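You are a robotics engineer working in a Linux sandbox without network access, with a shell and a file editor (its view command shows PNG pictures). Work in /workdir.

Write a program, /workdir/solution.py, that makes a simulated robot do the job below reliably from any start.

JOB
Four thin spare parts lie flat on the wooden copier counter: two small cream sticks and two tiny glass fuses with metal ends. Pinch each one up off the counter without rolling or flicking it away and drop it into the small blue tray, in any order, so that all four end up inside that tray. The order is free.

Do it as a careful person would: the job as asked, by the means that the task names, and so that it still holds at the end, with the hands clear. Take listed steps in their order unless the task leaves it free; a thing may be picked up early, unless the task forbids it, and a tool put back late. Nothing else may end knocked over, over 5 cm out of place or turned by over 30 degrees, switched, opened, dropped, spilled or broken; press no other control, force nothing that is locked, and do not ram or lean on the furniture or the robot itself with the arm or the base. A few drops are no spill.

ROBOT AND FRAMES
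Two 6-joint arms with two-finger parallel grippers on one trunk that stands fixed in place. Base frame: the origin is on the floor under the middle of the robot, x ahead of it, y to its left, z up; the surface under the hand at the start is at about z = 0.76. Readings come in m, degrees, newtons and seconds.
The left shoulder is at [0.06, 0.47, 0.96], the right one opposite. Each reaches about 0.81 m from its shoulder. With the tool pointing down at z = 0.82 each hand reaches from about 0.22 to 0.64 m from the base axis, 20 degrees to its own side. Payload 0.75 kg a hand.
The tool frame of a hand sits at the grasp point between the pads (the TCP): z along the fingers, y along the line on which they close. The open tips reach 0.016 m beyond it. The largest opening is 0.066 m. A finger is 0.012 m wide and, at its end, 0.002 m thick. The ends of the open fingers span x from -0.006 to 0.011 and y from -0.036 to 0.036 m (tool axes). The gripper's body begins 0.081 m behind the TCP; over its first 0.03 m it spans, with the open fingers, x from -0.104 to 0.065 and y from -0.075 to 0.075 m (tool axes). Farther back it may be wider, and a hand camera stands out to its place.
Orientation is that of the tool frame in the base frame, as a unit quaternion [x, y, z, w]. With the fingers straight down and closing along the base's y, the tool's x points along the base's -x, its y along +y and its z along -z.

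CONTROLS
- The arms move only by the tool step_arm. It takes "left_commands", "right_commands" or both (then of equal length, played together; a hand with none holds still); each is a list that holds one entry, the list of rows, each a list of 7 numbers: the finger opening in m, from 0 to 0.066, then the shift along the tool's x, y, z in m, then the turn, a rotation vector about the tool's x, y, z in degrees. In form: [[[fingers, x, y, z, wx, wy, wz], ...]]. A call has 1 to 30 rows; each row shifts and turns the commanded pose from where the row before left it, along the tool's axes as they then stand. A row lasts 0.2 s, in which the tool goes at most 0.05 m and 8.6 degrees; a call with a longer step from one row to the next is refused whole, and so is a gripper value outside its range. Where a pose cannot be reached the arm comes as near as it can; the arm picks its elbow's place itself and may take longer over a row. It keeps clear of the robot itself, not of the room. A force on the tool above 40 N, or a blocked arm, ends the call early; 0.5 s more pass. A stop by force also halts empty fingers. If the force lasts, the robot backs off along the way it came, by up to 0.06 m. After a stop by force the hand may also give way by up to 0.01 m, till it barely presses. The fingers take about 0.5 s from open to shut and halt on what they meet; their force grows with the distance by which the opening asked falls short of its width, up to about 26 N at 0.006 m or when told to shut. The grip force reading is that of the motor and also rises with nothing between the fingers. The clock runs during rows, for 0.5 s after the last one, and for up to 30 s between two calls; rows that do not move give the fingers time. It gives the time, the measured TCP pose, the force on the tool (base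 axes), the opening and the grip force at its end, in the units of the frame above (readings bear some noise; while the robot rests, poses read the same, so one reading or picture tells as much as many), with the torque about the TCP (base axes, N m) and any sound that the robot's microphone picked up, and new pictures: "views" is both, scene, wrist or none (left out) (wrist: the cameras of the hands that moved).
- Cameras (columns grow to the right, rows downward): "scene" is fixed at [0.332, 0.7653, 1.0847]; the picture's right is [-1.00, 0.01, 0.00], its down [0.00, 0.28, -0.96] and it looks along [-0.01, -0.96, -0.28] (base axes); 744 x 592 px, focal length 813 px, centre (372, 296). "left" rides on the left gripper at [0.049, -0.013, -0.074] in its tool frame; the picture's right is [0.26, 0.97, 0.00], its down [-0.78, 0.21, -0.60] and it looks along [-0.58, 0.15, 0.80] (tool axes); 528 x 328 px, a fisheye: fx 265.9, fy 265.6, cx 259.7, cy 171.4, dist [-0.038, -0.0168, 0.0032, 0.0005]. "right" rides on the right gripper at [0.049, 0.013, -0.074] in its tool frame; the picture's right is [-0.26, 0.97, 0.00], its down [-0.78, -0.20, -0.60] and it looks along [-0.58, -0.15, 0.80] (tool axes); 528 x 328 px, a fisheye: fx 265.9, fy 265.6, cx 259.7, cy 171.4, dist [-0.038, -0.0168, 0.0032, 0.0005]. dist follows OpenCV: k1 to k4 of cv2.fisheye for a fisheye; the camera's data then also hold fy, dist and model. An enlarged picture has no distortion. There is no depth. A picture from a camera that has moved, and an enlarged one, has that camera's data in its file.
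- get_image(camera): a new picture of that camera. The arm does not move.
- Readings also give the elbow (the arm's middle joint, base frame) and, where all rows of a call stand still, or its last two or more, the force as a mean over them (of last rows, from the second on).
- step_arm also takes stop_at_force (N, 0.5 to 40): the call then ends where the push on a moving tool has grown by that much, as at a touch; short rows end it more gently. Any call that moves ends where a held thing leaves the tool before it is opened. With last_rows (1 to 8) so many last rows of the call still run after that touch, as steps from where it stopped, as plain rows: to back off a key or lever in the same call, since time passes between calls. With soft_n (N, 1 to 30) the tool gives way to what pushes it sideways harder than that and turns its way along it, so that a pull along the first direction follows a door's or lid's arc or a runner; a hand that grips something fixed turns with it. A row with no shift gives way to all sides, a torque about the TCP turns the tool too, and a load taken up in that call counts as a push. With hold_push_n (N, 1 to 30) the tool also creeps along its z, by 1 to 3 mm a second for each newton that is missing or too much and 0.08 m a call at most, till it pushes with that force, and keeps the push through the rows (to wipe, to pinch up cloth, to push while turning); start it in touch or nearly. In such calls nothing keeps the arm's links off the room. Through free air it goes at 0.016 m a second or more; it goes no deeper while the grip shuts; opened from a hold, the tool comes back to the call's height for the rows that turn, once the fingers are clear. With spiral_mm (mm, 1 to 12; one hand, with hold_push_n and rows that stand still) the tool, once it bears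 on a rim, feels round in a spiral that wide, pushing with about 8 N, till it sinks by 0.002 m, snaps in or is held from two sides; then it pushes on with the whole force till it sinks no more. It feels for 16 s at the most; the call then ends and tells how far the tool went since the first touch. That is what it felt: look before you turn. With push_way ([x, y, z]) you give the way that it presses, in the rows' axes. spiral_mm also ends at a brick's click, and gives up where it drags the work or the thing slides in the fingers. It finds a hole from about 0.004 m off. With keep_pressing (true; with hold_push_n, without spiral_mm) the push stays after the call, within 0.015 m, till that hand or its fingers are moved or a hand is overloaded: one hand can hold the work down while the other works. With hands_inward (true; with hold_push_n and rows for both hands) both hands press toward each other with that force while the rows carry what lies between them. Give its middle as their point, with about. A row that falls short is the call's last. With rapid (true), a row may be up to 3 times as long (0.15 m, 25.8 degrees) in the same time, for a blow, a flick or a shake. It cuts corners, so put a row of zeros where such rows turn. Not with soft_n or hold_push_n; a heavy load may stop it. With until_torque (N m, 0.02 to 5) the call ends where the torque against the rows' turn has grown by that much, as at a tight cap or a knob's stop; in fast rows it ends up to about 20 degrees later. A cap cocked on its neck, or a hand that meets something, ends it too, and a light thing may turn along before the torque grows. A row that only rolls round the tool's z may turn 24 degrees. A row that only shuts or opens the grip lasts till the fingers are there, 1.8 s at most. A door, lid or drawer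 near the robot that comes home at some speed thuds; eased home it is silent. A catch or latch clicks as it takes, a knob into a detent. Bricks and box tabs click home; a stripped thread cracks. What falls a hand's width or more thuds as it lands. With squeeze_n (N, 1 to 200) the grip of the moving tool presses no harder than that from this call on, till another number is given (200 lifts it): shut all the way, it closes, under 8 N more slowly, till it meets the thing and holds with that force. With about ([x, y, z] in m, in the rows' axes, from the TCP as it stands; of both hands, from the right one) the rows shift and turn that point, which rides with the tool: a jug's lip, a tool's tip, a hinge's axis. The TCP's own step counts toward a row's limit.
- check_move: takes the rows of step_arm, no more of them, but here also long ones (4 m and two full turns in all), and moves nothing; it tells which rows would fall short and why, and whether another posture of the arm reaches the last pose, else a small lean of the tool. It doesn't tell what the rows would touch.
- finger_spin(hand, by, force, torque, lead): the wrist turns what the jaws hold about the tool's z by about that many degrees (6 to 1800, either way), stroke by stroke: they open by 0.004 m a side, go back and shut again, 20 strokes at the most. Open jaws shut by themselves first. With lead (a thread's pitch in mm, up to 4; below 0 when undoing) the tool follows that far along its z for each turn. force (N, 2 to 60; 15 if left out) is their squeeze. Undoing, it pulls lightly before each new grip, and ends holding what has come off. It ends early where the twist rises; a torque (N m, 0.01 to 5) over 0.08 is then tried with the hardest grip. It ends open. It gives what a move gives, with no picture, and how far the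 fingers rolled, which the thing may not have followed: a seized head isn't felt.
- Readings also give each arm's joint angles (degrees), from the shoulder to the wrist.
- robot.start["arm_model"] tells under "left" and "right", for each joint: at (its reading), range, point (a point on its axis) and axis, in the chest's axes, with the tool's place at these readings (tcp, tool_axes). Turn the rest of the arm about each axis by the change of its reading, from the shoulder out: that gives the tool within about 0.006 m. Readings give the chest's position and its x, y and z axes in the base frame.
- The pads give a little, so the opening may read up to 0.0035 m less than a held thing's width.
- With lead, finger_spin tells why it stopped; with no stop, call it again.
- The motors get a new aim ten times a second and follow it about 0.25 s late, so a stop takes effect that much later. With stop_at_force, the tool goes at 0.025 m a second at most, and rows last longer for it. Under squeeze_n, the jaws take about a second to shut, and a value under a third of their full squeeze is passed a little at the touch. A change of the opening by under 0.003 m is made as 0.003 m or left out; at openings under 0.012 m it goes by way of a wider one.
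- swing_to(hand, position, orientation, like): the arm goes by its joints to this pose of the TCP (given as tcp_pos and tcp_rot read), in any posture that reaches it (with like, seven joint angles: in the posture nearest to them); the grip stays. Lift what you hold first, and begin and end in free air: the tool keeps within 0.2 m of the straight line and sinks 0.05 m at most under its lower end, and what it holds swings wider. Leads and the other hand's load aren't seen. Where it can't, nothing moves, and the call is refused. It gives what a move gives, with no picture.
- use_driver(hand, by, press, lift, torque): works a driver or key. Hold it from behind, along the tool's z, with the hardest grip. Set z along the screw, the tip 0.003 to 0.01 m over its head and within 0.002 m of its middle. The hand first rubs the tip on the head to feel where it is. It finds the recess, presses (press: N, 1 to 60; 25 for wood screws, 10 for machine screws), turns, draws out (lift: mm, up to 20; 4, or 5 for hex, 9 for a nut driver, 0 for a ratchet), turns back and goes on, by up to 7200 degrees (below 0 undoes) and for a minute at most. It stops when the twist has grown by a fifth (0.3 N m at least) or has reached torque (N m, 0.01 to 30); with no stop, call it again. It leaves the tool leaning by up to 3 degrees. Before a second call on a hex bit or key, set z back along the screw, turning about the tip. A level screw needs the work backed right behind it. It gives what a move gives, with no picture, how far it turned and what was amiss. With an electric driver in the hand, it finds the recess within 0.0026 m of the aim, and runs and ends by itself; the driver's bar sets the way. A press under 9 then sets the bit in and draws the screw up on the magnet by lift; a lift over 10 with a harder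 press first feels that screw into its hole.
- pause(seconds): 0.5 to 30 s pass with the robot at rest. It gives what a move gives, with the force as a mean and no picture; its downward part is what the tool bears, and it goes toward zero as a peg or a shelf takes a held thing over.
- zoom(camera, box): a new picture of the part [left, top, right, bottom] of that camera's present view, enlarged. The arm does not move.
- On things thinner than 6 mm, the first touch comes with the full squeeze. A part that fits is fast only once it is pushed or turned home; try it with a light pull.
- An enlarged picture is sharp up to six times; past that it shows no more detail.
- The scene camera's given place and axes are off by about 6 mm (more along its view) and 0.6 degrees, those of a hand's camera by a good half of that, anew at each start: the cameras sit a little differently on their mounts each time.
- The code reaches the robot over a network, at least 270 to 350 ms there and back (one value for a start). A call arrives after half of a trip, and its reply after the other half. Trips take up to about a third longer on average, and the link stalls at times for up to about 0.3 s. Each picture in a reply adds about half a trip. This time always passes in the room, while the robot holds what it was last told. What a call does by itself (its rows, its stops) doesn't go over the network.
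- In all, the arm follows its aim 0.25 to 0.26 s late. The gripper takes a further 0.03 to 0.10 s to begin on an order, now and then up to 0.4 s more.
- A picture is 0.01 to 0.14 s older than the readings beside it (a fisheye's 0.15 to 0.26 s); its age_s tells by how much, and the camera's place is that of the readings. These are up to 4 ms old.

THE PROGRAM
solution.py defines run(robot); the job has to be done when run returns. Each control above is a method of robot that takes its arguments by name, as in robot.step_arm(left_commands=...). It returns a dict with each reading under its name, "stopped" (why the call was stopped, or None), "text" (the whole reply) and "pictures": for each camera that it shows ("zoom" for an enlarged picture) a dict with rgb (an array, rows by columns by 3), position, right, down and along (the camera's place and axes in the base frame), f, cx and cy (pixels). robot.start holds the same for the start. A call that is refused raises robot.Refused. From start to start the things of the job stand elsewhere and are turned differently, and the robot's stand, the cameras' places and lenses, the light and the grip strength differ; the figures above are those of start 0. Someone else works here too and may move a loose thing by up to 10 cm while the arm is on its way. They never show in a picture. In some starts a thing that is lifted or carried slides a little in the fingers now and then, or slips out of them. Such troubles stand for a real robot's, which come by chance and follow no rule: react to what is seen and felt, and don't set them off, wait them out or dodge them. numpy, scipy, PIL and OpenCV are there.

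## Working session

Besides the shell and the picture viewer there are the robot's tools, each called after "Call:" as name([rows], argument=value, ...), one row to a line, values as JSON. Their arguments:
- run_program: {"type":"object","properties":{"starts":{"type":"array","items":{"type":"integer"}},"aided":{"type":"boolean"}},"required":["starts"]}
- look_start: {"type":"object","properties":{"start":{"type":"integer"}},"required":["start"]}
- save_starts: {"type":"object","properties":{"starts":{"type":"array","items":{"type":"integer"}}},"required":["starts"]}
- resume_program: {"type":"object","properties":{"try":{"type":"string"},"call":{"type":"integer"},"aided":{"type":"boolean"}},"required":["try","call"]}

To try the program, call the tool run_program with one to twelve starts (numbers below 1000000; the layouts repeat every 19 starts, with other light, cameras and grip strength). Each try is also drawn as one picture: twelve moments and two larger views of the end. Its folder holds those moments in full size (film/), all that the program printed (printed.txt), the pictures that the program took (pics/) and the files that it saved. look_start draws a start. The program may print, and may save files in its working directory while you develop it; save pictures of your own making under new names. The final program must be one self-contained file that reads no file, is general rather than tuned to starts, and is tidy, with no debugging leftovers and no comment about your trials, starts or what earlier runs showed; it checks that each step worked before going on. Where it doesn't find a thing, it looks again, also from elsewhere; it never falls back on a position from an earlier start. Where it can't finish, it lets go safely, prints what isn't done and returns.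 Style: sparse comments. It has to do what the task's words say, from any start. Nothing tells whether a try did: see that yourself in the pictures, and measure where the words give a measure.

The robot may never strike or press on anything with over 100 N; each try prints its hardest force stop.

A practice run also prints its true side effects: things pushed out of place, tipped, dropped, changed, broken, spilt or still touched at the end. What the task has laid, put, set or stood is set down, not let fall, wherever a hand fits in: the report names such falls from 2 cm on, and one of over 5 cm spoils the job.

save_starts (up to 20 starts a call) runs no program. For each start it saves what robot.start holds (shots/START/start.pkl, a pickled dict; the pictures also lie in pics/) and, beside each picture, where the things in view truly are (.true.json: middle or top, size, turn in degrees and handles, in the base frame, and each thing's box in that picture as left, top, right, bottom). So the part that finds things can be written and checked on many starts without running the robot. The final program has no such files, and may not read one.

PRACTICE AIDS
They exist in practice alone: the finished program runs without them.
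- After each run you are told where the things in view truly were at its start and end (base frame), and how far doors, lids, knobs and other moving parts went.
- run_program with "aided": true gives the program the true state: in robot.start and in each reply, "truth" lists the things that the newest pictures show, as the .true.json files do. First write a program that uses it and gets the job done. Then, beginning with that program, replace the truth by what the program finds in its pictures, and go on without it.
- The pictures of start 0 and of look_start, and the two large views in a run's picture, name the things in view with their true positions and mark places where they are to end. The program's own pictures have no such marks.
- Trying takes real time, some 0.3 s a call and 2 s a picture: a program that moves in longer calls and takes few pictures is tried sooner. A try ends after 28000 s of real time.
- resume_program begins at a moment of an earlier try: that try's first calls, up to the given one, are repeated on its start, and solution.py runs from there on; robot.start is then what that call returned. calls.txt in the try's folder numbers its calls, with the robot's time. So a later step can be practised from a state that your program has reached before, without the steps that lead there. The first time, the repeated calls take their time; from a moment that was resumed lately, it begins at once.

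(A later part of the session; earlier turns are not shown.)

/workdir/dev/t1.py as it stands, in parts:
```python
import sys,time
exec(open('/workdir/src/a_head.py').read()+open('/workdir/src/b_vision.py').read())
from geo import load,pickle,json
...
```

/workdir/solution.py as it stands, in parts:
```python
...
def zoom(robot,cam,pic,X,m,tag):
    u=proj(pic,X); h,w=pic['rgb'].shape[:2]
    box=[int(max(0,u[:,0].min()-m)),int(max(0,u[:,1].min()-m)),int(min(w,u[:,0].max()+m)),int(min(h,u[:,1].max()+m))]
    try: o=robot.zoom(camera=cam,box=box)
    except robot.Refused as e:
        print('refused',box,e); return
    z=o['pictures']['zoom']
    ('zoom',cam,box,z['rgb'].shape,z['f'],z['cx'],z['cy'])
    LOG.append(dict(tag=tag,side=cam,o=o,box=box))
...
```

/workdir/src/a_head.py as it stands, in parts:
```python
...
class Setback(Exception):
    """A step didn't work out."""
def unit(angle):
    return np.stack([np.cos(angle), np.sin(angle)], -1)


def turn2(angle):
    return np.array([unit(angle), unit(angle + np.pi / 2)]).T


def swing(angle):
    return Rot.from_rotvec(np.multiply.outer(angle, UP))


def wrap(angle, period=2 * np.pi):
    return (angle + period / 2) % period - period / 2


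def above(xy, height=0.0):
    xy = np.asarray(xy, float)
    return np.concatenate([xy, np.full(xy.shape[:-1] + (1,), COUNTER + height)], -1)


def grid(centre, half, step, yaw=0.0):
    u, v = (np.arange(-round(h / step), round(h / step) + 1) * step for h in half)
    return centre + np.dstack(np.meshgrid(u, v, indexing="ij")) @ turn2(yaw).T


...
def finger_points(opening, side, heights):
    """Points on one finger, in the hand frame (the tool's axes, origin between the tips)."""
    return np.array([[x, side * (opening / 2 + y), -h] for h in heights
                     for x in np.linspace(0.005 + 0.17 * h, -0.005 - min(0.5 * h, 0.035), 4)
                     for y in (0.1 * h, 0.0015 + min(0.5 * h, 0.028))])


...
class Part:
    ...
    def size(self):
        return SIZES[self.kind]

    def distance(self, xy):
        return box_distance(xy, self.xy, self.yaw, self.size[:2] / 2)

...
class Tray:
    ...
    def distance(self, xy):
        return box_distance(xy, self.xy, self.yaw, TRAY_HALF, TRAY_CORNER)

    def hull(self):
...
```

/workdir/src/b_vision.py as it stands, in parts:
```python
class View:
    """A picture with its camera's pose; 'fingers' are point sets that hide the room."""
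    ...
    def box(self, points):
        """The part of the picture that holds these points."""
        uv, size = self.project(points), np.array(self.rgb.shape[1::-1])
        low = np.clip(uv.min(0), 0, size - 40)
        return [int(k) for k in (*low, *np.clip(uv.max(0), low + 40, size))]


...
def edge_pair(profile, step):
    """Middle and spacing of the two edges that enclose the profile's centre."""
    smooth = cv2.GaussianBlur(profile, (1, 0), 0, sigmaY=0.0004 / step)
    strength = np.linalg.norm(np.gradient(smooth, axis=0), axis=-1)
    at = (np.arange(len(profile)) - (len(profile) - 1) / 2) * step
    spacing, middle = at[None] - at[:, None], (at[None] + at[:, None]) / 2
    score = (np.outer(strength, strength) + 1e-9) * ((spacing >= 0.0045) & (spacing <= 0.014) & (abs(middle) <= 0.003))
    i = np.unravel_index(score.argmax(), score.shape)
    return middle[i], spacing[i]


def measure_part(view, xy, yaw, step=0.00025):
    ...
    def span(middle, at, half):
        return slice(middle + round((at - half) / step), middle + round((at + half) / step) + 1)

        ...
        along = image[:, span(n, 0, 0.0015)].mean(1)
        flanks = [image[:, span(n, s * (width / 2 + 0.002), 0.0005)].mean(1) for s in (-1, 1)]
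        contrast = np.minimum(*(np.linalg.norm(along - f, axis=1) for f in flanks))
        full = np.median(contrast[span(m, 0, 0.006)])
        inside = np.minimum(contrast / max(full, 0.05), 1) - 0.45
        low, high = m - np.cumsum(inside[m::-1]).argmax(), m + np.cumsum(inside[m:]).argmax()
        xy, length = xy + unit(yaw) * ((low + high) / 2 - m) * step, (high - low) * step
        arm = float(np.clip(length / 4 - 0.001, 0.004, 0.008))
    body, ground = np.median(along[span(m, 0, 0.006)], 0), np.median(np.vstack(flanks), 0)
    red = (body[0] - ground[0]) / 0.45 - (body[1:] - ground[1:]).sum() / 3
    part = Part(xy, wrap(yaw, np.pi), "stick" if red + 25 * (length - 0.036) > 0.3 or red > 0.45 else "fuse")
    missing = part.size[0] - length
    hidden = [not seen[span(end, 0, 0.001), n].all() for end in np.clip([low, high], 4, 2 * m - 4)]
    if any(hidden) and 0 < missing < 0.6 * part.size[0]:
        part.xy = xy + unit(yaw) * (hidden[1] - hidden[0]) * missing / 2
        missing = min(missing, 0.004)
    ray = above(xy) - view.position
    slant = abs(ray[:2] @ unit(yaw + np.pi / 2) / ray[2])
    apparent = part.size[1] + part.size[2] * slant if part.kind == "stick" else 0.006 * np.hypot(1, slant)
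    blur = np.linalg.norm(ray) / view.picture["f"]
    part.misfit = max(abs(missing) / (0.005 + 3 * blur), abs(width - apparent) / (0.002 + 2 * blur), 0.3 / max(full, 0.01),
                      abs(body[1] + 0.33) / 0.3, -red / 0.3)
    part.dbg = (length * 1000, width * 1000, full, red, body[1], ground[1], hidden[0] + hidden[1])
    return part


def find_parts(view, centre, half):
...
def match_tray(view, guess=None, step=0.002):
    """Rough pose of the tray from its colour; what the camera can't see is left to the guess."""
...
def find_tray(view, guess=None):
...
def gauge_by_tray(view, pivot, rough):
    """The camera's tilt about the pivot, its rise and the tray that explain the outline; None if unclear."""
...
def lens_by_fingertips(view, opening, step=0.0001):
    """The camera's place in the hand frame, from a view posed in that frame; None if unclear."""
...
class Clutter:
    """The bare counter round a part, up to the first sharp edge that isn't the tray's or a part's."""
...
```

```bash
cd /workdir; python3 - <<'E'
s=open('src/b_vision.py').read()
s=s.replace('''    body, ground = np.median(along[span(m, 0, 0.006)], 0), np.median(np.vstack(flanks), 0)
''','''    body = np.median(along[span(m, 0, 0.006)], 0)
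    ground = min((np.median(f, 0) for f in flanks), key=lambda colour: colour[1])
''')
s=s.replace("(spacing >= 0.0045)","(spacing >= 0.003)")
s=s.replace('''                      abs(body[1] + 0.33) / 0.3, -red / 0.3)''','''                      abs(body[1] + 0.33) / 0.3, -red / 0.3, 0.004 / width)''')
open('src/b_vision.py','w').write(s)
E
cat > src/c_arm.py <<'E'
class Arm:
    """One arm. Its hand's pose is the true one: the readings, set right by the gauge."""

    def __init__(self, robot, side):
        self.robot, self.side, self.sign = robot, side, 1 if side == "left" else -1
        self.shoulder = np.array([0.06, 0.47 * self.sign, 0.96])
        self.twist, self.rise = Rot.identity(), 0.0
        self.lens = np.array([0.049, -0.013 * self.sign, -0.0735]) - PINCH_POINT
        mount = Rot.align_vectors([[0.256 * self.sign, 0.9667, 0], [-0.577, 0.153 * self.sign, 0.802]], [[1, 0, 0], UP])
        self.mount = mount[0].as_matrix()
        self.lag, self.way = JOINT_LAG.copy(), np.ones(6, int)
        self.picture = robot.start["pictures"][side]
        self.read(robot.start)
        self.command, self.opening = self.reading, OPEN
        self.tray = None

    def read(self, reply):
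        self.reading = np.array(reply[f"{self.side}_tcp_pos"]), Rot.from_quat(reply[f"{self.side}_tcp_rot"])
        self.width = reply[f"{self.side}_grip_width"]

    def wrist(self, position, rotation):
        return position - HAND * rotation.apply(UP) - self.shoulder

    def joints(self, position, rotation):
        x, y, z = self.wrist(position, rotation)
        reach = min(np.linalg.norm([x, y, z]), UPPER_ARM + FOREARM - 0.001)
        bend = np.arccos((reach ** 2 - UPPER_ARM ** 2 - FOREARM ** 2) / (2 * UPPER_ARM * FOREARM))
        lift = np.arctan2(z, np.hypot(x, y)) + np.arctan2(FOREARM * np.sin(bend), UPPER_ARM + FOREARM * np.cos(bend))
        forearm = Rot.from_euler("ZY", [np.arctan2(y, x), bend - lift])
        wrist = (forearm.inv() * rotation * Rot.from_euler("y", -np.pi / 2)).as_euler("XYX")
        return np.array([np.arctan2(y, x), lift, bend, *wrist])

    def pose(self, joints):
        waist, lift, bend = joints[:3]
        out, up = UPPER_ARM * unit(lift) + FOREARM * unit(lift - bend)
        rotation = Rot.from_euler("ZY", [waist, bend - lift]) * Rot.from_euler("XYX", joints[3:])
        rotation = rotation * Rot.from_euler("y", np.pi / 2)
        return self.shoulder + np.r_[out * unit(waist), up] + HAND * rotation.apply(UP), rotation

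    def error(self, position, rotation):
        """How the hand is turned from its reading; this swings along with the waist."""
        wrist = self.wrist(position, rotation)
        waist = swing(np.arctan2(wrist[..., 1], wrist[..., 0]))
        return waist * self.twist * waist.inv()

    def correct(self, turn, rise):
        wrist = self.wrist(*self.reading)
        waist = swing(np.arctan2(wrist[1], wrist[0]))
        self.twist, self.rise = waist.inv() * turn * waist * self.twist, self.rise + rise

    def hand(self):
        rotation = self.error(*self.reading) * self.reading[1]
        return self.reading[0] + UP * self.rise + rotation.apply(PINCH_POINT), rotation

    def reading_for(self, tip, rotation):
        position, read = tip - UP * self.rise - rotation.apply(PINCH_POINT), rotation
        for _ in range(3):
            read = self.error(position, read).inv() * rotation
        return position, read

    def reach(self, tip, rotation):
        return np.linalg.norm(self.wrist(*self.reading_for(tip, rotation)), axis=-1)

    def bearing(self, point):
        return np.arctan2(point[..., 1] - self.shoulder[1], point[..., 0] - self.shoulder[0])

    def outward(self, tip, angle):
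        """The turn that points the fingers away from the shoulder."""
        axis = swing(self.bearing(tip)).apply([0, -1, 0])
        return Rot.from_rotvec(axis * np.asarray(angle)[..., None])

    def eased(self, tip, rotation):
        """The rotation, leaned outward as far as an easy reach needs."""
        for angle in np.radians(np.arange(0, 50, 2)):
            leaned = self.outward(tip, angle) * rotation
            if self.reach(tip, leaned) < EASY_REACH:
                return leaned
        raise Setback("it is out of reach")

    def follow(self, poses, opening=None, rest=2, **options):
        self.opening = self.opening if opening is None else float(np.clip(opening, 0, OPEN))
        rows, (position, rotation) = [], self.command
        for goal, goal_rotation in poses:
            shift, turn = goal - position, (rotation.inv() * goal_rotation).as_rotvec()
            count = int(max(np.linalg.norm(shift) / 0.045, np.linalg.norm(turn) / 0.14)) + 1
            for _ in range(count):
                rows.append([self.opening, *rotation.inv().apply(shift / count).tolist(), *np.degrees(turn / count).tolist()])
                rotation = rotation * Rot.from_rotvec(turn / count)
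            position = goal
        rows += [[self.opening] + [0.0] * 6] * rest
        for first in range(0, len(rows), 30):
            reply = self.robot.step_arm(**{f"{self.side}_commands": [rows[first:first + 30]]}, **options)
            self.read(reply)
            if reply["stopped"]:
                self.command = self.reading
                raise Setback(f"the {self.side} arm was stopped: {reply['stopped']}")
        self.command = position, rotation

    def move(self, tip, rotation, opening=None, pace=0.025, free=True):
        """Go straight to a hand pose, leading each joint by the lag that its friction gives it."""
        ends = self.reading, self.reading_for(tip, rotation)
        first, last = (self.joints(*end) for end in ends)
        start, goal = (p + r.apply(PINCH_POINT) for p, r in ends)
        count = int(max(np.linalg.norm(goal - start) / pace, np.abs(last - first).max() / 0.1)) + 1
        poses, before, lag = [], first, first - self.joints(*self.command)
        if not free:
            lag = self.lag[self.way, range(6)]
        driven = np.zeros(6, bool)
        for share in np.arange(1, count + 1) / count:
            turned = self.pose(first + share * (last - first))[1]
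            joints = self.joints(start + share * (goal - start) - turned.apply(PINCH_POINT), turned)
            moving = np.abs(joints - before) > 0.0007
            self.way[moving] = (joints < before)[moving]
            lag[moving], before = self.lag[self.way, range(6)][moving], np.where(moving, joints, before)
            driven |= moving
            poses.append(self.pose(joints - lag))
        self.follow(poses, opening)
        if free:
            lag = self.joints(*self.reading) - self.joints(*self.command)
            lag = np.clip(lag, JOINT_LAG[self.way, range(6)] - 0.025, JOINT_LAG[self.way, range(6)] + 0.025)
            self.lag[self.way[driven], driven] = lag[driven]

    def settle(self, tip, rotation, opening=None, within=0.001):
        for _ in range(3):
            self.move(tip, rotation, opening, pace=0.015)
            miss = self.hand()[0] - tip
            if np.linalg.norm(miss[:2]) < within and abs(miss[2]) < 0.003:
                return

    def lift(self, height, pace=0.025):
        tip, rotation = self.hand()
        if tip[2] < COUNTER + 0.025:
            clear = tip + rotation.apply(UP) * (COUNTER + 0.03 - tip[2]) / rotation.apply(UP)[2]
            self.move(clear, rotation, pace=0.008)
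            tip = clear
        if tip[2] < COUNTER + height - 0.01:
            tip = above(tip[:2], height)
            self.move(tip, self.eased(tip, rotation), pace=pace)

    def travel(self, tip, rotation, opening=None):
        """Go to a pose by way of a safe height."""
        self.lift(TRAVEL)
        over = above(tip[:2], max(TRAVEL, tip[2] - COUNTER))
        self.move(over, self.eased(over, rotation), opening)
        if tip[2] < over[2] - 0.002:
            self.move(tip, rotation, pace=0.02)

    def overlook(self, xy, height, yaw):
        """Hover with open fingers so that the camera has this spot in the clear part of its view."""
        tip = above(xy, height)
        for _ in range(4):
            rotation = self.eased(tip, swing(yaw) * DOWN)
            ray, lens = rotation.apply([-0.3, 0, 1]), tip + rotation.apply(self.lens)
            tip = tip + above(xy) - (lens + ray * (COUNTER - lens[2]) / ray[2])
        self.travel(tip, self.eased(tip, rotation), OPEN)

    def view(self, picture):
        tip, rotation = self.hand()
        knuckles = [[0.017, self.width / 2 + 0.055, -0.065], [-0.04, self.width / 2 + 0.055, -0.075]]
        fingers = [np.vstack([finger_points(self.width, side, (0, 0.056, 0.075)), np.multiply(knuckles, [1, side, 1])])
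                   for side in (-1, 1)]
        return View(picture, tip + rotation.apply(self.lens), rotation.as_matrix() @ self.mount,
                    [tip + rotation.apply(finger) for finger in fingers])

    def zoom(self, points):
        reply = self.robot.zoom(camera=self.side, box=self.view(self.picture).box(points))
        return self.view(reply["pictures"]["zoom"])

    def look(self, xy, half):
        return self.zoom(above(grid(xy, np.broadcast_to(half, 2), np.min(half) / 2).reshape(-1, 2)))

    def find_lens(self):
        tip, rotation = self.hand()
        around = list(product((-0.016, 0.022), (-self.width / 2 - 0.016, self.width / 2 + 0.016), (0,)))
        picture = self.zoom(tip + rotation.apply(around)).picture
        lens = lens_by_fingertips(View(picture, self.lens, self.mount), self.width)
        self.lens = self.lens if lens is None else lens
        return lens is not None


E
cat > src/d_plan.py <<'E'
def hand_points(opening):
    """Points on the fingers and under the rails and cameras, and the extra room that each one asks for."""
    heights = (0, 0.004, 0.008, 0.012, 0.016, 0.02, 0.026, 0.033, 0.042, 0.056, 0.075)
    body = [*product((-0.03, 0.03), (-0.078, 0, 0.078), (-0.09,)), *product((0.065,), (-0.035, 0.035), (-0.08,)),
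            *product((-0.12,), (-0.06, 0.06), (-0.115,))]
    points = np.vstack([finger_points(opening, -1, heights), finger_points(opening, 1, heights), body])
    return points, -0.06 * points[:, 2]


def clearance(points, tray, parts):
    height = points[..., 2] - COUNTER
    outside = tray.distance(points[..., :2])
    gap = np.maximum(np.maximum(outside, -outside - TRAY_WALL), height - TRAY_RIM)
    for part in parts:
        gap = np.minimum(gap, np.maximum(part.distance(points[..., :2]), height - part.size[2] - TRAY_FLOOR))
    return gap


def shortfall(gap, wanted):
    return np.maximum(wanted - gap, 0) / 0.001


def strain(arm, tips, rotations):
    """The cost of reaching these poses; infinite where the arm can't."""
    reach = arm.reach(tips, rotations)
    ahead = rotations.apply([-1, 0, 0])
    spin = np.abs(wrap(np.arctan2(ahead[:, 1], ahead[:, 0]) - arm.bearing(tips)))
    cost = 0.5 * (spin / (np.pi / 2)) ** 2 + 0.1 * shortfall(-reach, -EASY_REACH)
    return np.where((reach < FULL_REACH) & (spin < np.radians(150)), cost, np.inf)


@dataclass
class Pinch:
    yaw: float
    tilt: Rot
    offset: np.ndarray
    width: float
    opening: float
    cost: float

    def pose(self, part, height=0.0):
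        """The hand's pose for this part, drawn back along the fingers to a height."""
        heading = swing(self.yaw + wrap(part.yaw - self.yaw, np.pi / 2))
        rotation = heading * self.tilt
        along = rotation.apply(UP)
        return above(part.xy) + heading.apply(self.offset) + along * height / along[2], rotation


def plan_pinch(arm, part, others, clutter=None):
    """The best way to pinch a part, by its sides or by its ends; None if there is no safe one."""
    best = None
    for quarter, play in product(range(4), (0.013, 0.008)):
        yaw, by_ends = part.yaw + quarter * np.pi / 2, quarter % 2
        width = part.size[1 - by_ends]
        opening = width + play
        shifts = np.linspace(-1, 1, 3) * 0.002 if by_ends else np.linspace(-1, 1, 7) * (part.size[0] / 2 - 0.008)
        most_roll = np.arcsin(0.4 * part.size[2] / (width + play / 2))
        lean, roll, shift = np.array(list(product(np.radians(np.arange(-30, 41, 5)),
                                                  np.linspace(-1, 1, 3 if by_ends else 5) * most_roll, shifts))).T
        tilts = Rot.from_euler("YX", np.c_[-lean, roll]) * DOWN
        offsets = np.c_[shift + 0.003 * np.clip(lean / 0.26, -1, 1), 0 * shift,
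                        0.005 * np.abs(np.sin(lean)) + opening / 2 * np.abs(np.sin(roll))]
        tips, rotations = above(part.xy) + swing(yaw).apply(offsets), swing(yaw) * tilts
        cost = (strain(arm, tips, rotations) + 3 * by_ends + (play < 0.01) + (lean / 0.35) ** 2
                + 2 * (roll / most_roll) ** 2 + (1 + by_ends) * (shift / shifts[-1]) ** 2)
        points, extra = hand_points(opening)
        points = tips[:, None] + points @ rotations.as_matrix().transpose(0, 2, 1)
        gap = (clearance(points, arm.tray, others) - extra).min(1)
        cost += np.where(gap > -0.001, 0.5 * shortfall(gap, 0.005) ** 2, np.inf)
        if clutter:
            cost += np.minimum(0.15 * shortfall((clutter.clearance(points) - extra).min(1), 0.005) ** 2, 40)
        i = cost.argmin()
        if cost[i] < (best.cost if best else np.inf):
            best = Pinch(yaw, tilts[int(i)], offsets[i], width, opening, cost[i])
    return best


def plan_release(arm, held, opening, inside):
    """The hand's pose that has the held points just over a free spot of the tray's floor."""
    spots = grid(arm.tray.xy, TRAY_HALF - 0.025, 0.012, arm.tray.yaw).reshape(-1, 2)
    ahead = arm.hand()[1].apply([-1, 0, 0])
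    now = np.arctan2(ahead[1], ahead[0])
    hand, extra = hand_points(opening)
    best = np.inf, None
    for yaw, lean in product(now + np.radians(np.arange(-180, 180, 15)), np.radians(np.arange(-10, 41, 5))):
        rotation = arm.outward(above(arm.tray.xy), lean) * swing(yaw) * DOWN
        load, points = rotation.apply(held), rotation.apply(hand)
        height = TRAY_FLOOR + 0.005 - min(load[:, 2].min(), points[:, 2].min())
        tips = above(spots - load[:, :2].mean(0), height)
        cost = strain(arm, tips, Rot.concatenate([rotation] * len(tips)))
        cost += 200 * (height + load[:, 2].mean()) + (lean / 0.5) ** 2 + 0.3 * abs(wrap(yaw - now))
        if cost.min() > best[0]:
            continue
        wall = np.minimum((clearance(tips[:, None] + points, arm.tray, ()) - extra).min(1),
                          -TRAY_WALL - arm.tray.distance((tips[:, None] + load)[..., :2]).max(1))
        cost += np.where(wall > 0.002, 0.1 * shortfall(wall, 0.011) ** 2, np.inf)
        low = tips[:, None, :2] + np.vstack([load, points[hand[:, 2] == 0]])[:, :2]
        for part in inside:
            cost += 0.02 * shortfall(part.distance(low).min(1), 0.008) ** 2
        if cost.min() < best[0]:
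            best = cost.min(), (tips[cost.argmin()], rotation)
    if best[1] is None:
        raise Setback("the tray is out of reach")
    return best[1]


E
cat > src/e_job.py <<'E'
class Job:
    def __init__(self, robot):
        self.robot = robot
        self.arms = [Arm(robot, "left"), Arm(robot, "right")]
        self.busy = None
        self.loose, self.inside = [], []

    def park(self, arm):
        arm.travel(above([0.33, 0.33 * arm.sign], 0.22), DOWN, OPEN)

    def use(self, arm):
        if self.busy not in (arm, None):
            self.park(self.busy)
        self.busy = arm

    def scene_tray(self):
        return find_tray(View(self.robot.get_image(camera="scene")["pictures"]["scene"]))

    def gauge(self, arm, scene=None):
        """Look at the tray from above, which tells both where it is and how the hand really stands."""
        guess = arm.tray or scene
        for turn in (0, 0, 0.9, -0.9, 0):
            spot = guess.xy if guess else AREA.mean(0)
            arm.overlook(spot, 0.15, arm.bearing(spot) + turn)
            if scene:
                arm.find_lens()
            view = arm.look(spot, 0.11)
            rough = match_tray(view, guess)
            found = rough and gauge_by_tray(view, arm.reading[0] + UP * arm.rise, rough)
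            if found:
                tilt, rise, arm.tray = found
                turn = wrap(scene.yaw - arm.tray.yaw, np.pi) if scene else 0
                turn, pivot = turn * (abs(turn) < 0.14), arm.reading[0][:2]
                arm.correct(swing(turn) * tilt, rise)
                arm.tray = Tray(pivot + turn2(turn) @ (arm.tray.xy - pivot), arm.tray.yaw + turn)
                return arm.view(view.picture)
            guess = rough or self.scene_tray()
        raise Setback("the tray can't be made out")

    def survey(self, arm, x, y, height, yaw):
        self.use(arm)
        tip = above([x, y * arm.sign], height)
        arm.travel(tip, arm.eased(tip, swing(yaw * arm.sign) * DOWN), OPEN)
        centre, half = np.array([0.46, y * arm.sign]), np.array([0.21, 0.17])
        view = arm.look(centre, half)
        for part in sorted(find_parts(view, centre, half), key=lambda p: p.misfit):
            if arm.tray.distance(part.xy) > 0 and all(np.linalg.norm(part.xy - p.xy) > 0.015 for p in self.loose):
                self.loose.append(part)

    def sight(self, arm, part, half, slack):
        """Measure the part anew; also gives the view and the other parts in it."""
        view = arm.look(part.xy, half)
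        parts = [p for p in find_parts(view, part.xy, (half, half)) if arm.tray.distance(p.xy) > 0 and p.misfit < 0.8]
        found = min(parts, key=lambda p: np.linalg.norm(p.xy - part.xy), default=None)
        if not found or np.linalg.norm(found.xy - part.xy) > slack:
            raise Setback("the part isn't where it was seen")
        return found, view, [p for p in parts if p is not found]

    def touch_down(self, arm, pinch, part):
        """Sink in small steps till the fingertips stay behind, and tell how high that was."""
        height = 0.006
        arm.settle(*pinch.pose(part, height))
        level = min(arm.hand()[0][2] - pinch.pose(part, height)[0][2], 0.001)
        while height > -0.012:
            height -= 0.0015
            tip, rotation = pinch.pose(part, height)
            arm.move(tip, rotation, free=False)
            behind = arm.hand()[0][2] - tip[2]
            if behind > level + 0.002:
                return height + behind
        raise Setback("the fingertips didn't meet the counter")

    def pick(self, arm, part):
        arm.overlook(part.xy, TRAVEL, arm.bearing(part.xy))
        part, view, others = self.sight(arm, part, 0.07, 0.04)
        arm.tray = find_tray(view, arm.tray) or arm.tray
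        clutter = Clutter(view, part.xy, others + [part], arm.tray)
        pinch = plan_pinch(arm, part, others, clutter)
        if not pinch:
            raise Setback("there is no room to pinch the part")
        arm.travel(*pinch.pose(part, 0.045), pinch.opening)
        part = self.sight(arm, part, 0.04, 0.015)[0]
        arm.settle(*pinch.pose(part, 0.024))
        part = self.sight(arm, part, 0.032, 0.006)[0]
        arm.settle(*pinch.pose(part, 0.012))
        height = self.touch_down(arm, pinch, part)
        if height > 0.006:
            raise Setback("a fingertip met something above the counter")
        arm.rise -= height
        part = self.sight(arm, part, 0.032, 0.008)[0]
        tip, rotation = arm.hand()
        miss = np.abs(rotation.inv().apply(tip - pinch.pose(part)[0]))
        if miss[1] > 0.003 or miss[0] > (0.003 if pinch.width > 0.02 else 0.006):
            raise Setback("the fingers aren't lined up")
        held = rotation.inv().apply(part.points() - tip)
        arm.follow([], 0, rest=8, squeeze_n=SQUEEZE)
        self.check_hold(arm, pinch)
        arm.lift(CARRY)
        self.check_hold(arm, pinch)
        return part, pinch, held

    def check_hold(self, arm, pinch):
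        if not -0.0045 < arm.width - pinch.width < 0.003:
            raise Setback("the part isn't held")

    def put(self, arm, part, pinch, held):
        opening = pinch.width + 0.008
        for _ in range(4):
            tip, rotation = plan_release(arm, held, opening, self.inside)
            over = above(tip[:2], CARRY + max(0, tip[2] - COUNTER - 0.015))
            arm.move(over, rotation, pace=0.02)
            self.check_hold(arm, pinch)
            tray = find_tray(arm.look(arm.tray.xy, 0.1), arm.tray)
            if tray is None:
                arm.tray = self.scene_tray() or arm.tray
                continue
            shift = np.linalg.norm(tray.hull() - arm.tray.hull(), axis=1).max()
            arm.tray = tray
            if shift < 0.006:
                break
        else:
            raise Setback("the tray isn't under the hand")
        arm.move(above(tip[:2], 0.03), rotation, pace=0.01)
        arm.move(tip, rotation, pace=0.008)
        tip, rotation = arm.hand()
        arm.follow([], opening, rest=4)
        ends = tip + rotation.apply(held[[0, -2]])
        self.inside.append(Part((tip + rotation.apply(held.mean(0)))[:2], np.arctan2(*(ends[1] - ends[0])[1::-1]), part.kind))
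        arm.lift(TRAVEL)

    def let_go(self, arm):
        arm.follow([], max(arm.opening, arm.width + 0.008 * (arm.opening == 0)), rest=4)
        arm.lift(TRAVEL)

    def fetch(self, part):
        def cost(arm):
            pinch = plan_pinch(arm, part, ())
            return (pinch.cost if pinch else 100) + 10 * np.linalg.norm(part.xy - arm.shoulder[:2])

        arm = min(self.arms, key=cost)
        self.use(arm)
        try:
            self.put(arm, *self.pick(arm, part))
            self.gauge(arm)
        except Setback as setback:
            print(f"Setback: {setback}")
            self.let_go(arm)

    def run(self):
        for arm in self.arms:
            self.park(arm)
        scene = self.scene_tray()
        for arm in self.arms:
            self.use(arm)
            self.gauge(arm, scene)
        for x, y, height, yaw in STATIONS:
            for arm in sorted(self.arms, key=lambda a: a is not self.busy):
                if len(self.inside) < PARTS:
                    self.survey(arm, x, y, height, yaw)
                while self.loose:
                    self.fetch(self.loose.pop(0))
        self.park(self.busy)


STATIONS = [(0.33, 0.10, 0.22, 0), (0.33, 0.28, 0.22, 0), (0.42, 0.15, 0.2, 0), (0.42, 0.3, 0.2, 0)] * 2


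def run(robot):
    Job(robot).run()
E
cat > dev/z_debug.py <<'E'


# ---------------- development hooks ----------------
import pickle as _pk, traceback as _tb, functools as _ft
np.set_printoptions(precision=1, suppress=True, linewidth=220)
_LOG = open("log.txt", "w"); _VIEWS = []; _ST = {"truth": {}, "n": 0, "t": 0, "reply": None}
def _log(*a): print(f"[{_ST['n']:3d} t{_ST['t']:.0f}]", *a, file=_LOG, flush=True)
def _fmt(x):
    if isinstance(x, Part): return f"{x.kind}{x.xy*1000} y{np.degrees(x.yaw):.0f} m{x.misfit:.2f} {np.array2string(np.array(getattr(x,'dbg',[0])),precision=2)}"
    if isinstance(x, Tray): return f"tray{x.xy*1000} y{np.degrees(x.yaw):.1f}"
    if isinstance(x, Pinch):
        e = np.degrees((x.tilt * DOWN.inv()).as_euler("YXZ"))
        return f"pinch yaw{np.degrees(x.yaw):.0f} lean{-e[0]:.0f} roll{e[1]:.0f} off{x.offset*1000} w{x.width*1000:.0f} open{x.opening*1000:.0f} cost{x.cost:.1f}"
    if isinstance(x, Arm): return x.side
    if isinstance(x, (View, Clutter, Job)): return "."
    if isinstance(x, Rot): return f"R{np.degrees((x * DOWN.inv()).as_euler('ZYX'))}"
    if isinstance(x, np.ndarray): return str(x * 1000) if x.size < 7 else "arr"
    if isinstance(x, (list, tuple)): return "(" + ", ".join(map(_fmt, x)) + ")"
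    if isinstance(x, float): return f"{x:.4f}"
    return str(x)
def _trace(f, name, pre=False):
    @_ft.wraps(f)
    def g(*a, **k):
        if pre: _log(">>", name, _fmt(a))
        try: r = f(*a, **k)
        except Setback as e:
            _log("!!", name, e); raise
        if not pre or r is not None: _log("  ", name, "->", _fmt(r))
        return r
    return g
for _n in ("find_parts", "find_tray", "plan_pinch", "plan_release"): globals()[_n] = _trace(globals()[_n], _n)
for _n, _f in list(vars(Job).items()):
    if callable(_f) and _n not in ("__init__", "use", "check_hold", "run", "sight", "scene_tray"): setattr(Job, _n, _trace(_f, _n, True))
_move = Arm.move
def _m(self, tip, rotation, *a, **k):
    _move(self, tip, rotation, *a, **k); r = _ST["reply"]
    _log("      move", self.side[0], (tip - UP * COUNTER) * 1000, _fmt(rotation), "miss", (self.hand()[0] - tip) * 1000, f"D{self.reach(tip, rotation):.3f}", "F", np.array(r[self.side + "_force"]), f"w{self.width*1000:.1f} g{r[self.side+'_gripper_force']}")
Arm.move = _m
_correct = Arm.correct
def _c(self, turn, rise):
    _correct(self, turn, rise); _log("   correct", self.side, np.degrees(self.twist.as_rotvec()), f"rise{self.rise*1000:.1f}", "lens", self.lens * 1000)
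Arm.correct = _c
_zoom = Arm.zoom
def _z(self, points):
    v = _zoom(self, points); import inspect
    tag = "/".join(f.function for f in inspect.stack()[1:9] if f.function not in ("g", "look", "run", "_run"))
    pic = dict(v.picture); pic["rgb"] = cv2.imencode(".jpg", pic["rgb"], [cv2.IMWRITE_JPEG_QUALITY, 97, cv2.IMWRITE_JPEG_SAMPLING_FACTOR, cv2.IMWRITE_JPEG_SAMPLING_FACTOR_444])[1]
    _VIEWS.append(dict(n=_ST["n"], tag=tag, side=self.side, va=(pic, v.position, v.axes, v.fingers), tip=self.hand()[0], centre=points.mean(0), tray=self.tray and (self.tray.xy, self.tray.yaw), truth=_ST["reply"].get("truth")))
    _log("      zoom", len(_VIEWS) - 1, tag)
    return v
Arm.zoom = _z
class _Robot:
    def __init__(s, r): s.r, s.start, s.Refused = r, r.start, r.Refused
    def __getattr__(s, name):
        def call(**k):
            o = getattr(s.r, name)(**k); _ST["n"] += 1; _ST["t"] = o.get("t", _ST["t"]); _ST["reply"] = o
            if o.get("stopped"): _log("STOPPED", o["text"][:700])
            if name == "step_arm" and all(not any(row[1:]) for key in k if key.endswith("commands") for row in k[key][0]):
                sd = [key for key in k if key.endswith("commands")][0][:-9]
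                _log("      grip", k[sd + "_commands"][0][0][0], "->", o[sd + "_grip_width"], o[sd + "_gripper_force"], o[sd + "_tcp_pos"], o[sd + "_force"])
            if "heard" in o.get("text", "") or "sound" in o.get("text", ""): _log("SOUND", [l for l in o["text"].split("\n") if "sound" in l or "heard" in l])
            return o
        return call
_run = run
def run(robot):
    try: _run(_Robot(robot))
    except Exception:
        _log(_tb.format_exc()); print(_tb.format_exc()[-600:])
    _log("END"); _pk.dump(_VIEWS, open("views.pkl", "wb"))
E
cat > build.sh <<'E'
#!/bin/bash
cd /workdir
if [ "$1" = final ]; then cat src/*.py | grep -v "part.dbg" > solution.py; else cat src/*.py dev/z_debug.py $1 > solution.py; fi
python3 -c "import solution" && wc -l solution.py
E
chmod +x build.sh; ./build.sh
```

```text
942 solution.py
```

Call:
run_program(starts=[0])

```text
start 0: the program ran to its end; ended at 579 s after 278 calls; force stops 0; side effects: none; picture: runs/005_start0/film.png
truly, at the start (base frame, m): bridge saddle middle [0.53, 0.192, 0.762], turned 154.0 degrees; label dish top [0.415, 0.057, 0.764], turned 11.0 degrees; bridge saddle middle [0.48, -0.275, 0.762], turned -46.0 degrees; glass fuse middle [0.371, 0.22, 0.763], turned 166.0 degrees; glass fuse middle [0.413, -0.113, 0.763], turned 40.0 degrees; label dish middle [0.415, 0.057, 0.77], turned 11.0 degrees; card in a pouch middle [0.45, 0.35, 0.761], turned -87.0 degrees; rubber stamp middle [0.53, -0.32, 0.799], turned -90.0 degrees; card in a pouch middle [0.45, 0.52, 0.761], turned -90.0 degrees; index card middle [0.43, -0.43, 0.761], turned -90.0 degrees; comb punch lever middle [0.779, 0.07, 1.026], turned to -0.0 degrees (shut 0.0, open 60.0)
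truly, at the end (base frame, m): bridge saddle middle [0.4, 0.058, 0.766], turned 169.0 degrees; label dish top [0.414, 0.055, 0.764], turned 11.0 degrees; bridge saddle middle [0.414, 0.047, 0.769], turned -103.0 degrees; glass fuse middle [0.371, 0.22, 0.763], turned 166.0 degrees; glass fuse middle [0.408, -0.094, 0.763], turned 59.0 degrees; card in a pouch middle [0.45, 0.35, 0.761], turned -87.0 degrees; index card middle [0.43, -0.43, 0.761], turned -90.0 degrees; rubber stamp middle [0.53, -0.32, 0.799], turned -90.0 degrees; card in a pouch middle [0.45, 0.52, 0.761], turned -90.0 degrees; label dish middle [0.414, 0.055, 0.77], turned 11.0 degrees; pouch press lid middle [0.706, 0.44, 0.855], turned to -0.0 degrees (shut 0.0, open 85.0); pouch press middle [0.709, 0.44, 0.81], turned -90.0 degrees
truly, parts that move: comb punch lever turns from 0 (shut) to 60 (open) degrees: -0 at the start, -0 to -0 on the way, -0 at the end; pouch press lid turns from 0 (shut) to 85 (open) degrees: -0 at the start, -0 to -0 on the way, -0 at the end; pouch press power switch turns from 0 (shut) to 46 (open) degrees: -0 at the start, -0 to -0 on the way, -0 at the end
Setback: the part isn't where it was seen
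Setback: the part isn't held
Setback: the part isn't where it was seen
Setback: the part isn't where it was seen
Setback: the part isn't where it was seen
Setback: the part isn't where it was seen
Setback: the part isn't where it was seen
Setback: the part isn't where it was seen
Setback: the part isn't where it was seen
Setback: the part isn't where it was seen
Setback: the part isn't where it was seen
Setback: the part isn't where it was seen
Setback: the part isn't where it was seen
Setback: the right arm was stopped: stopped in row 6 (right hand): the held thing left the tool; the commanded pose is now the measured one
Setback: the part isn't where it was seen
Setback: the part isn't where it was seen
```

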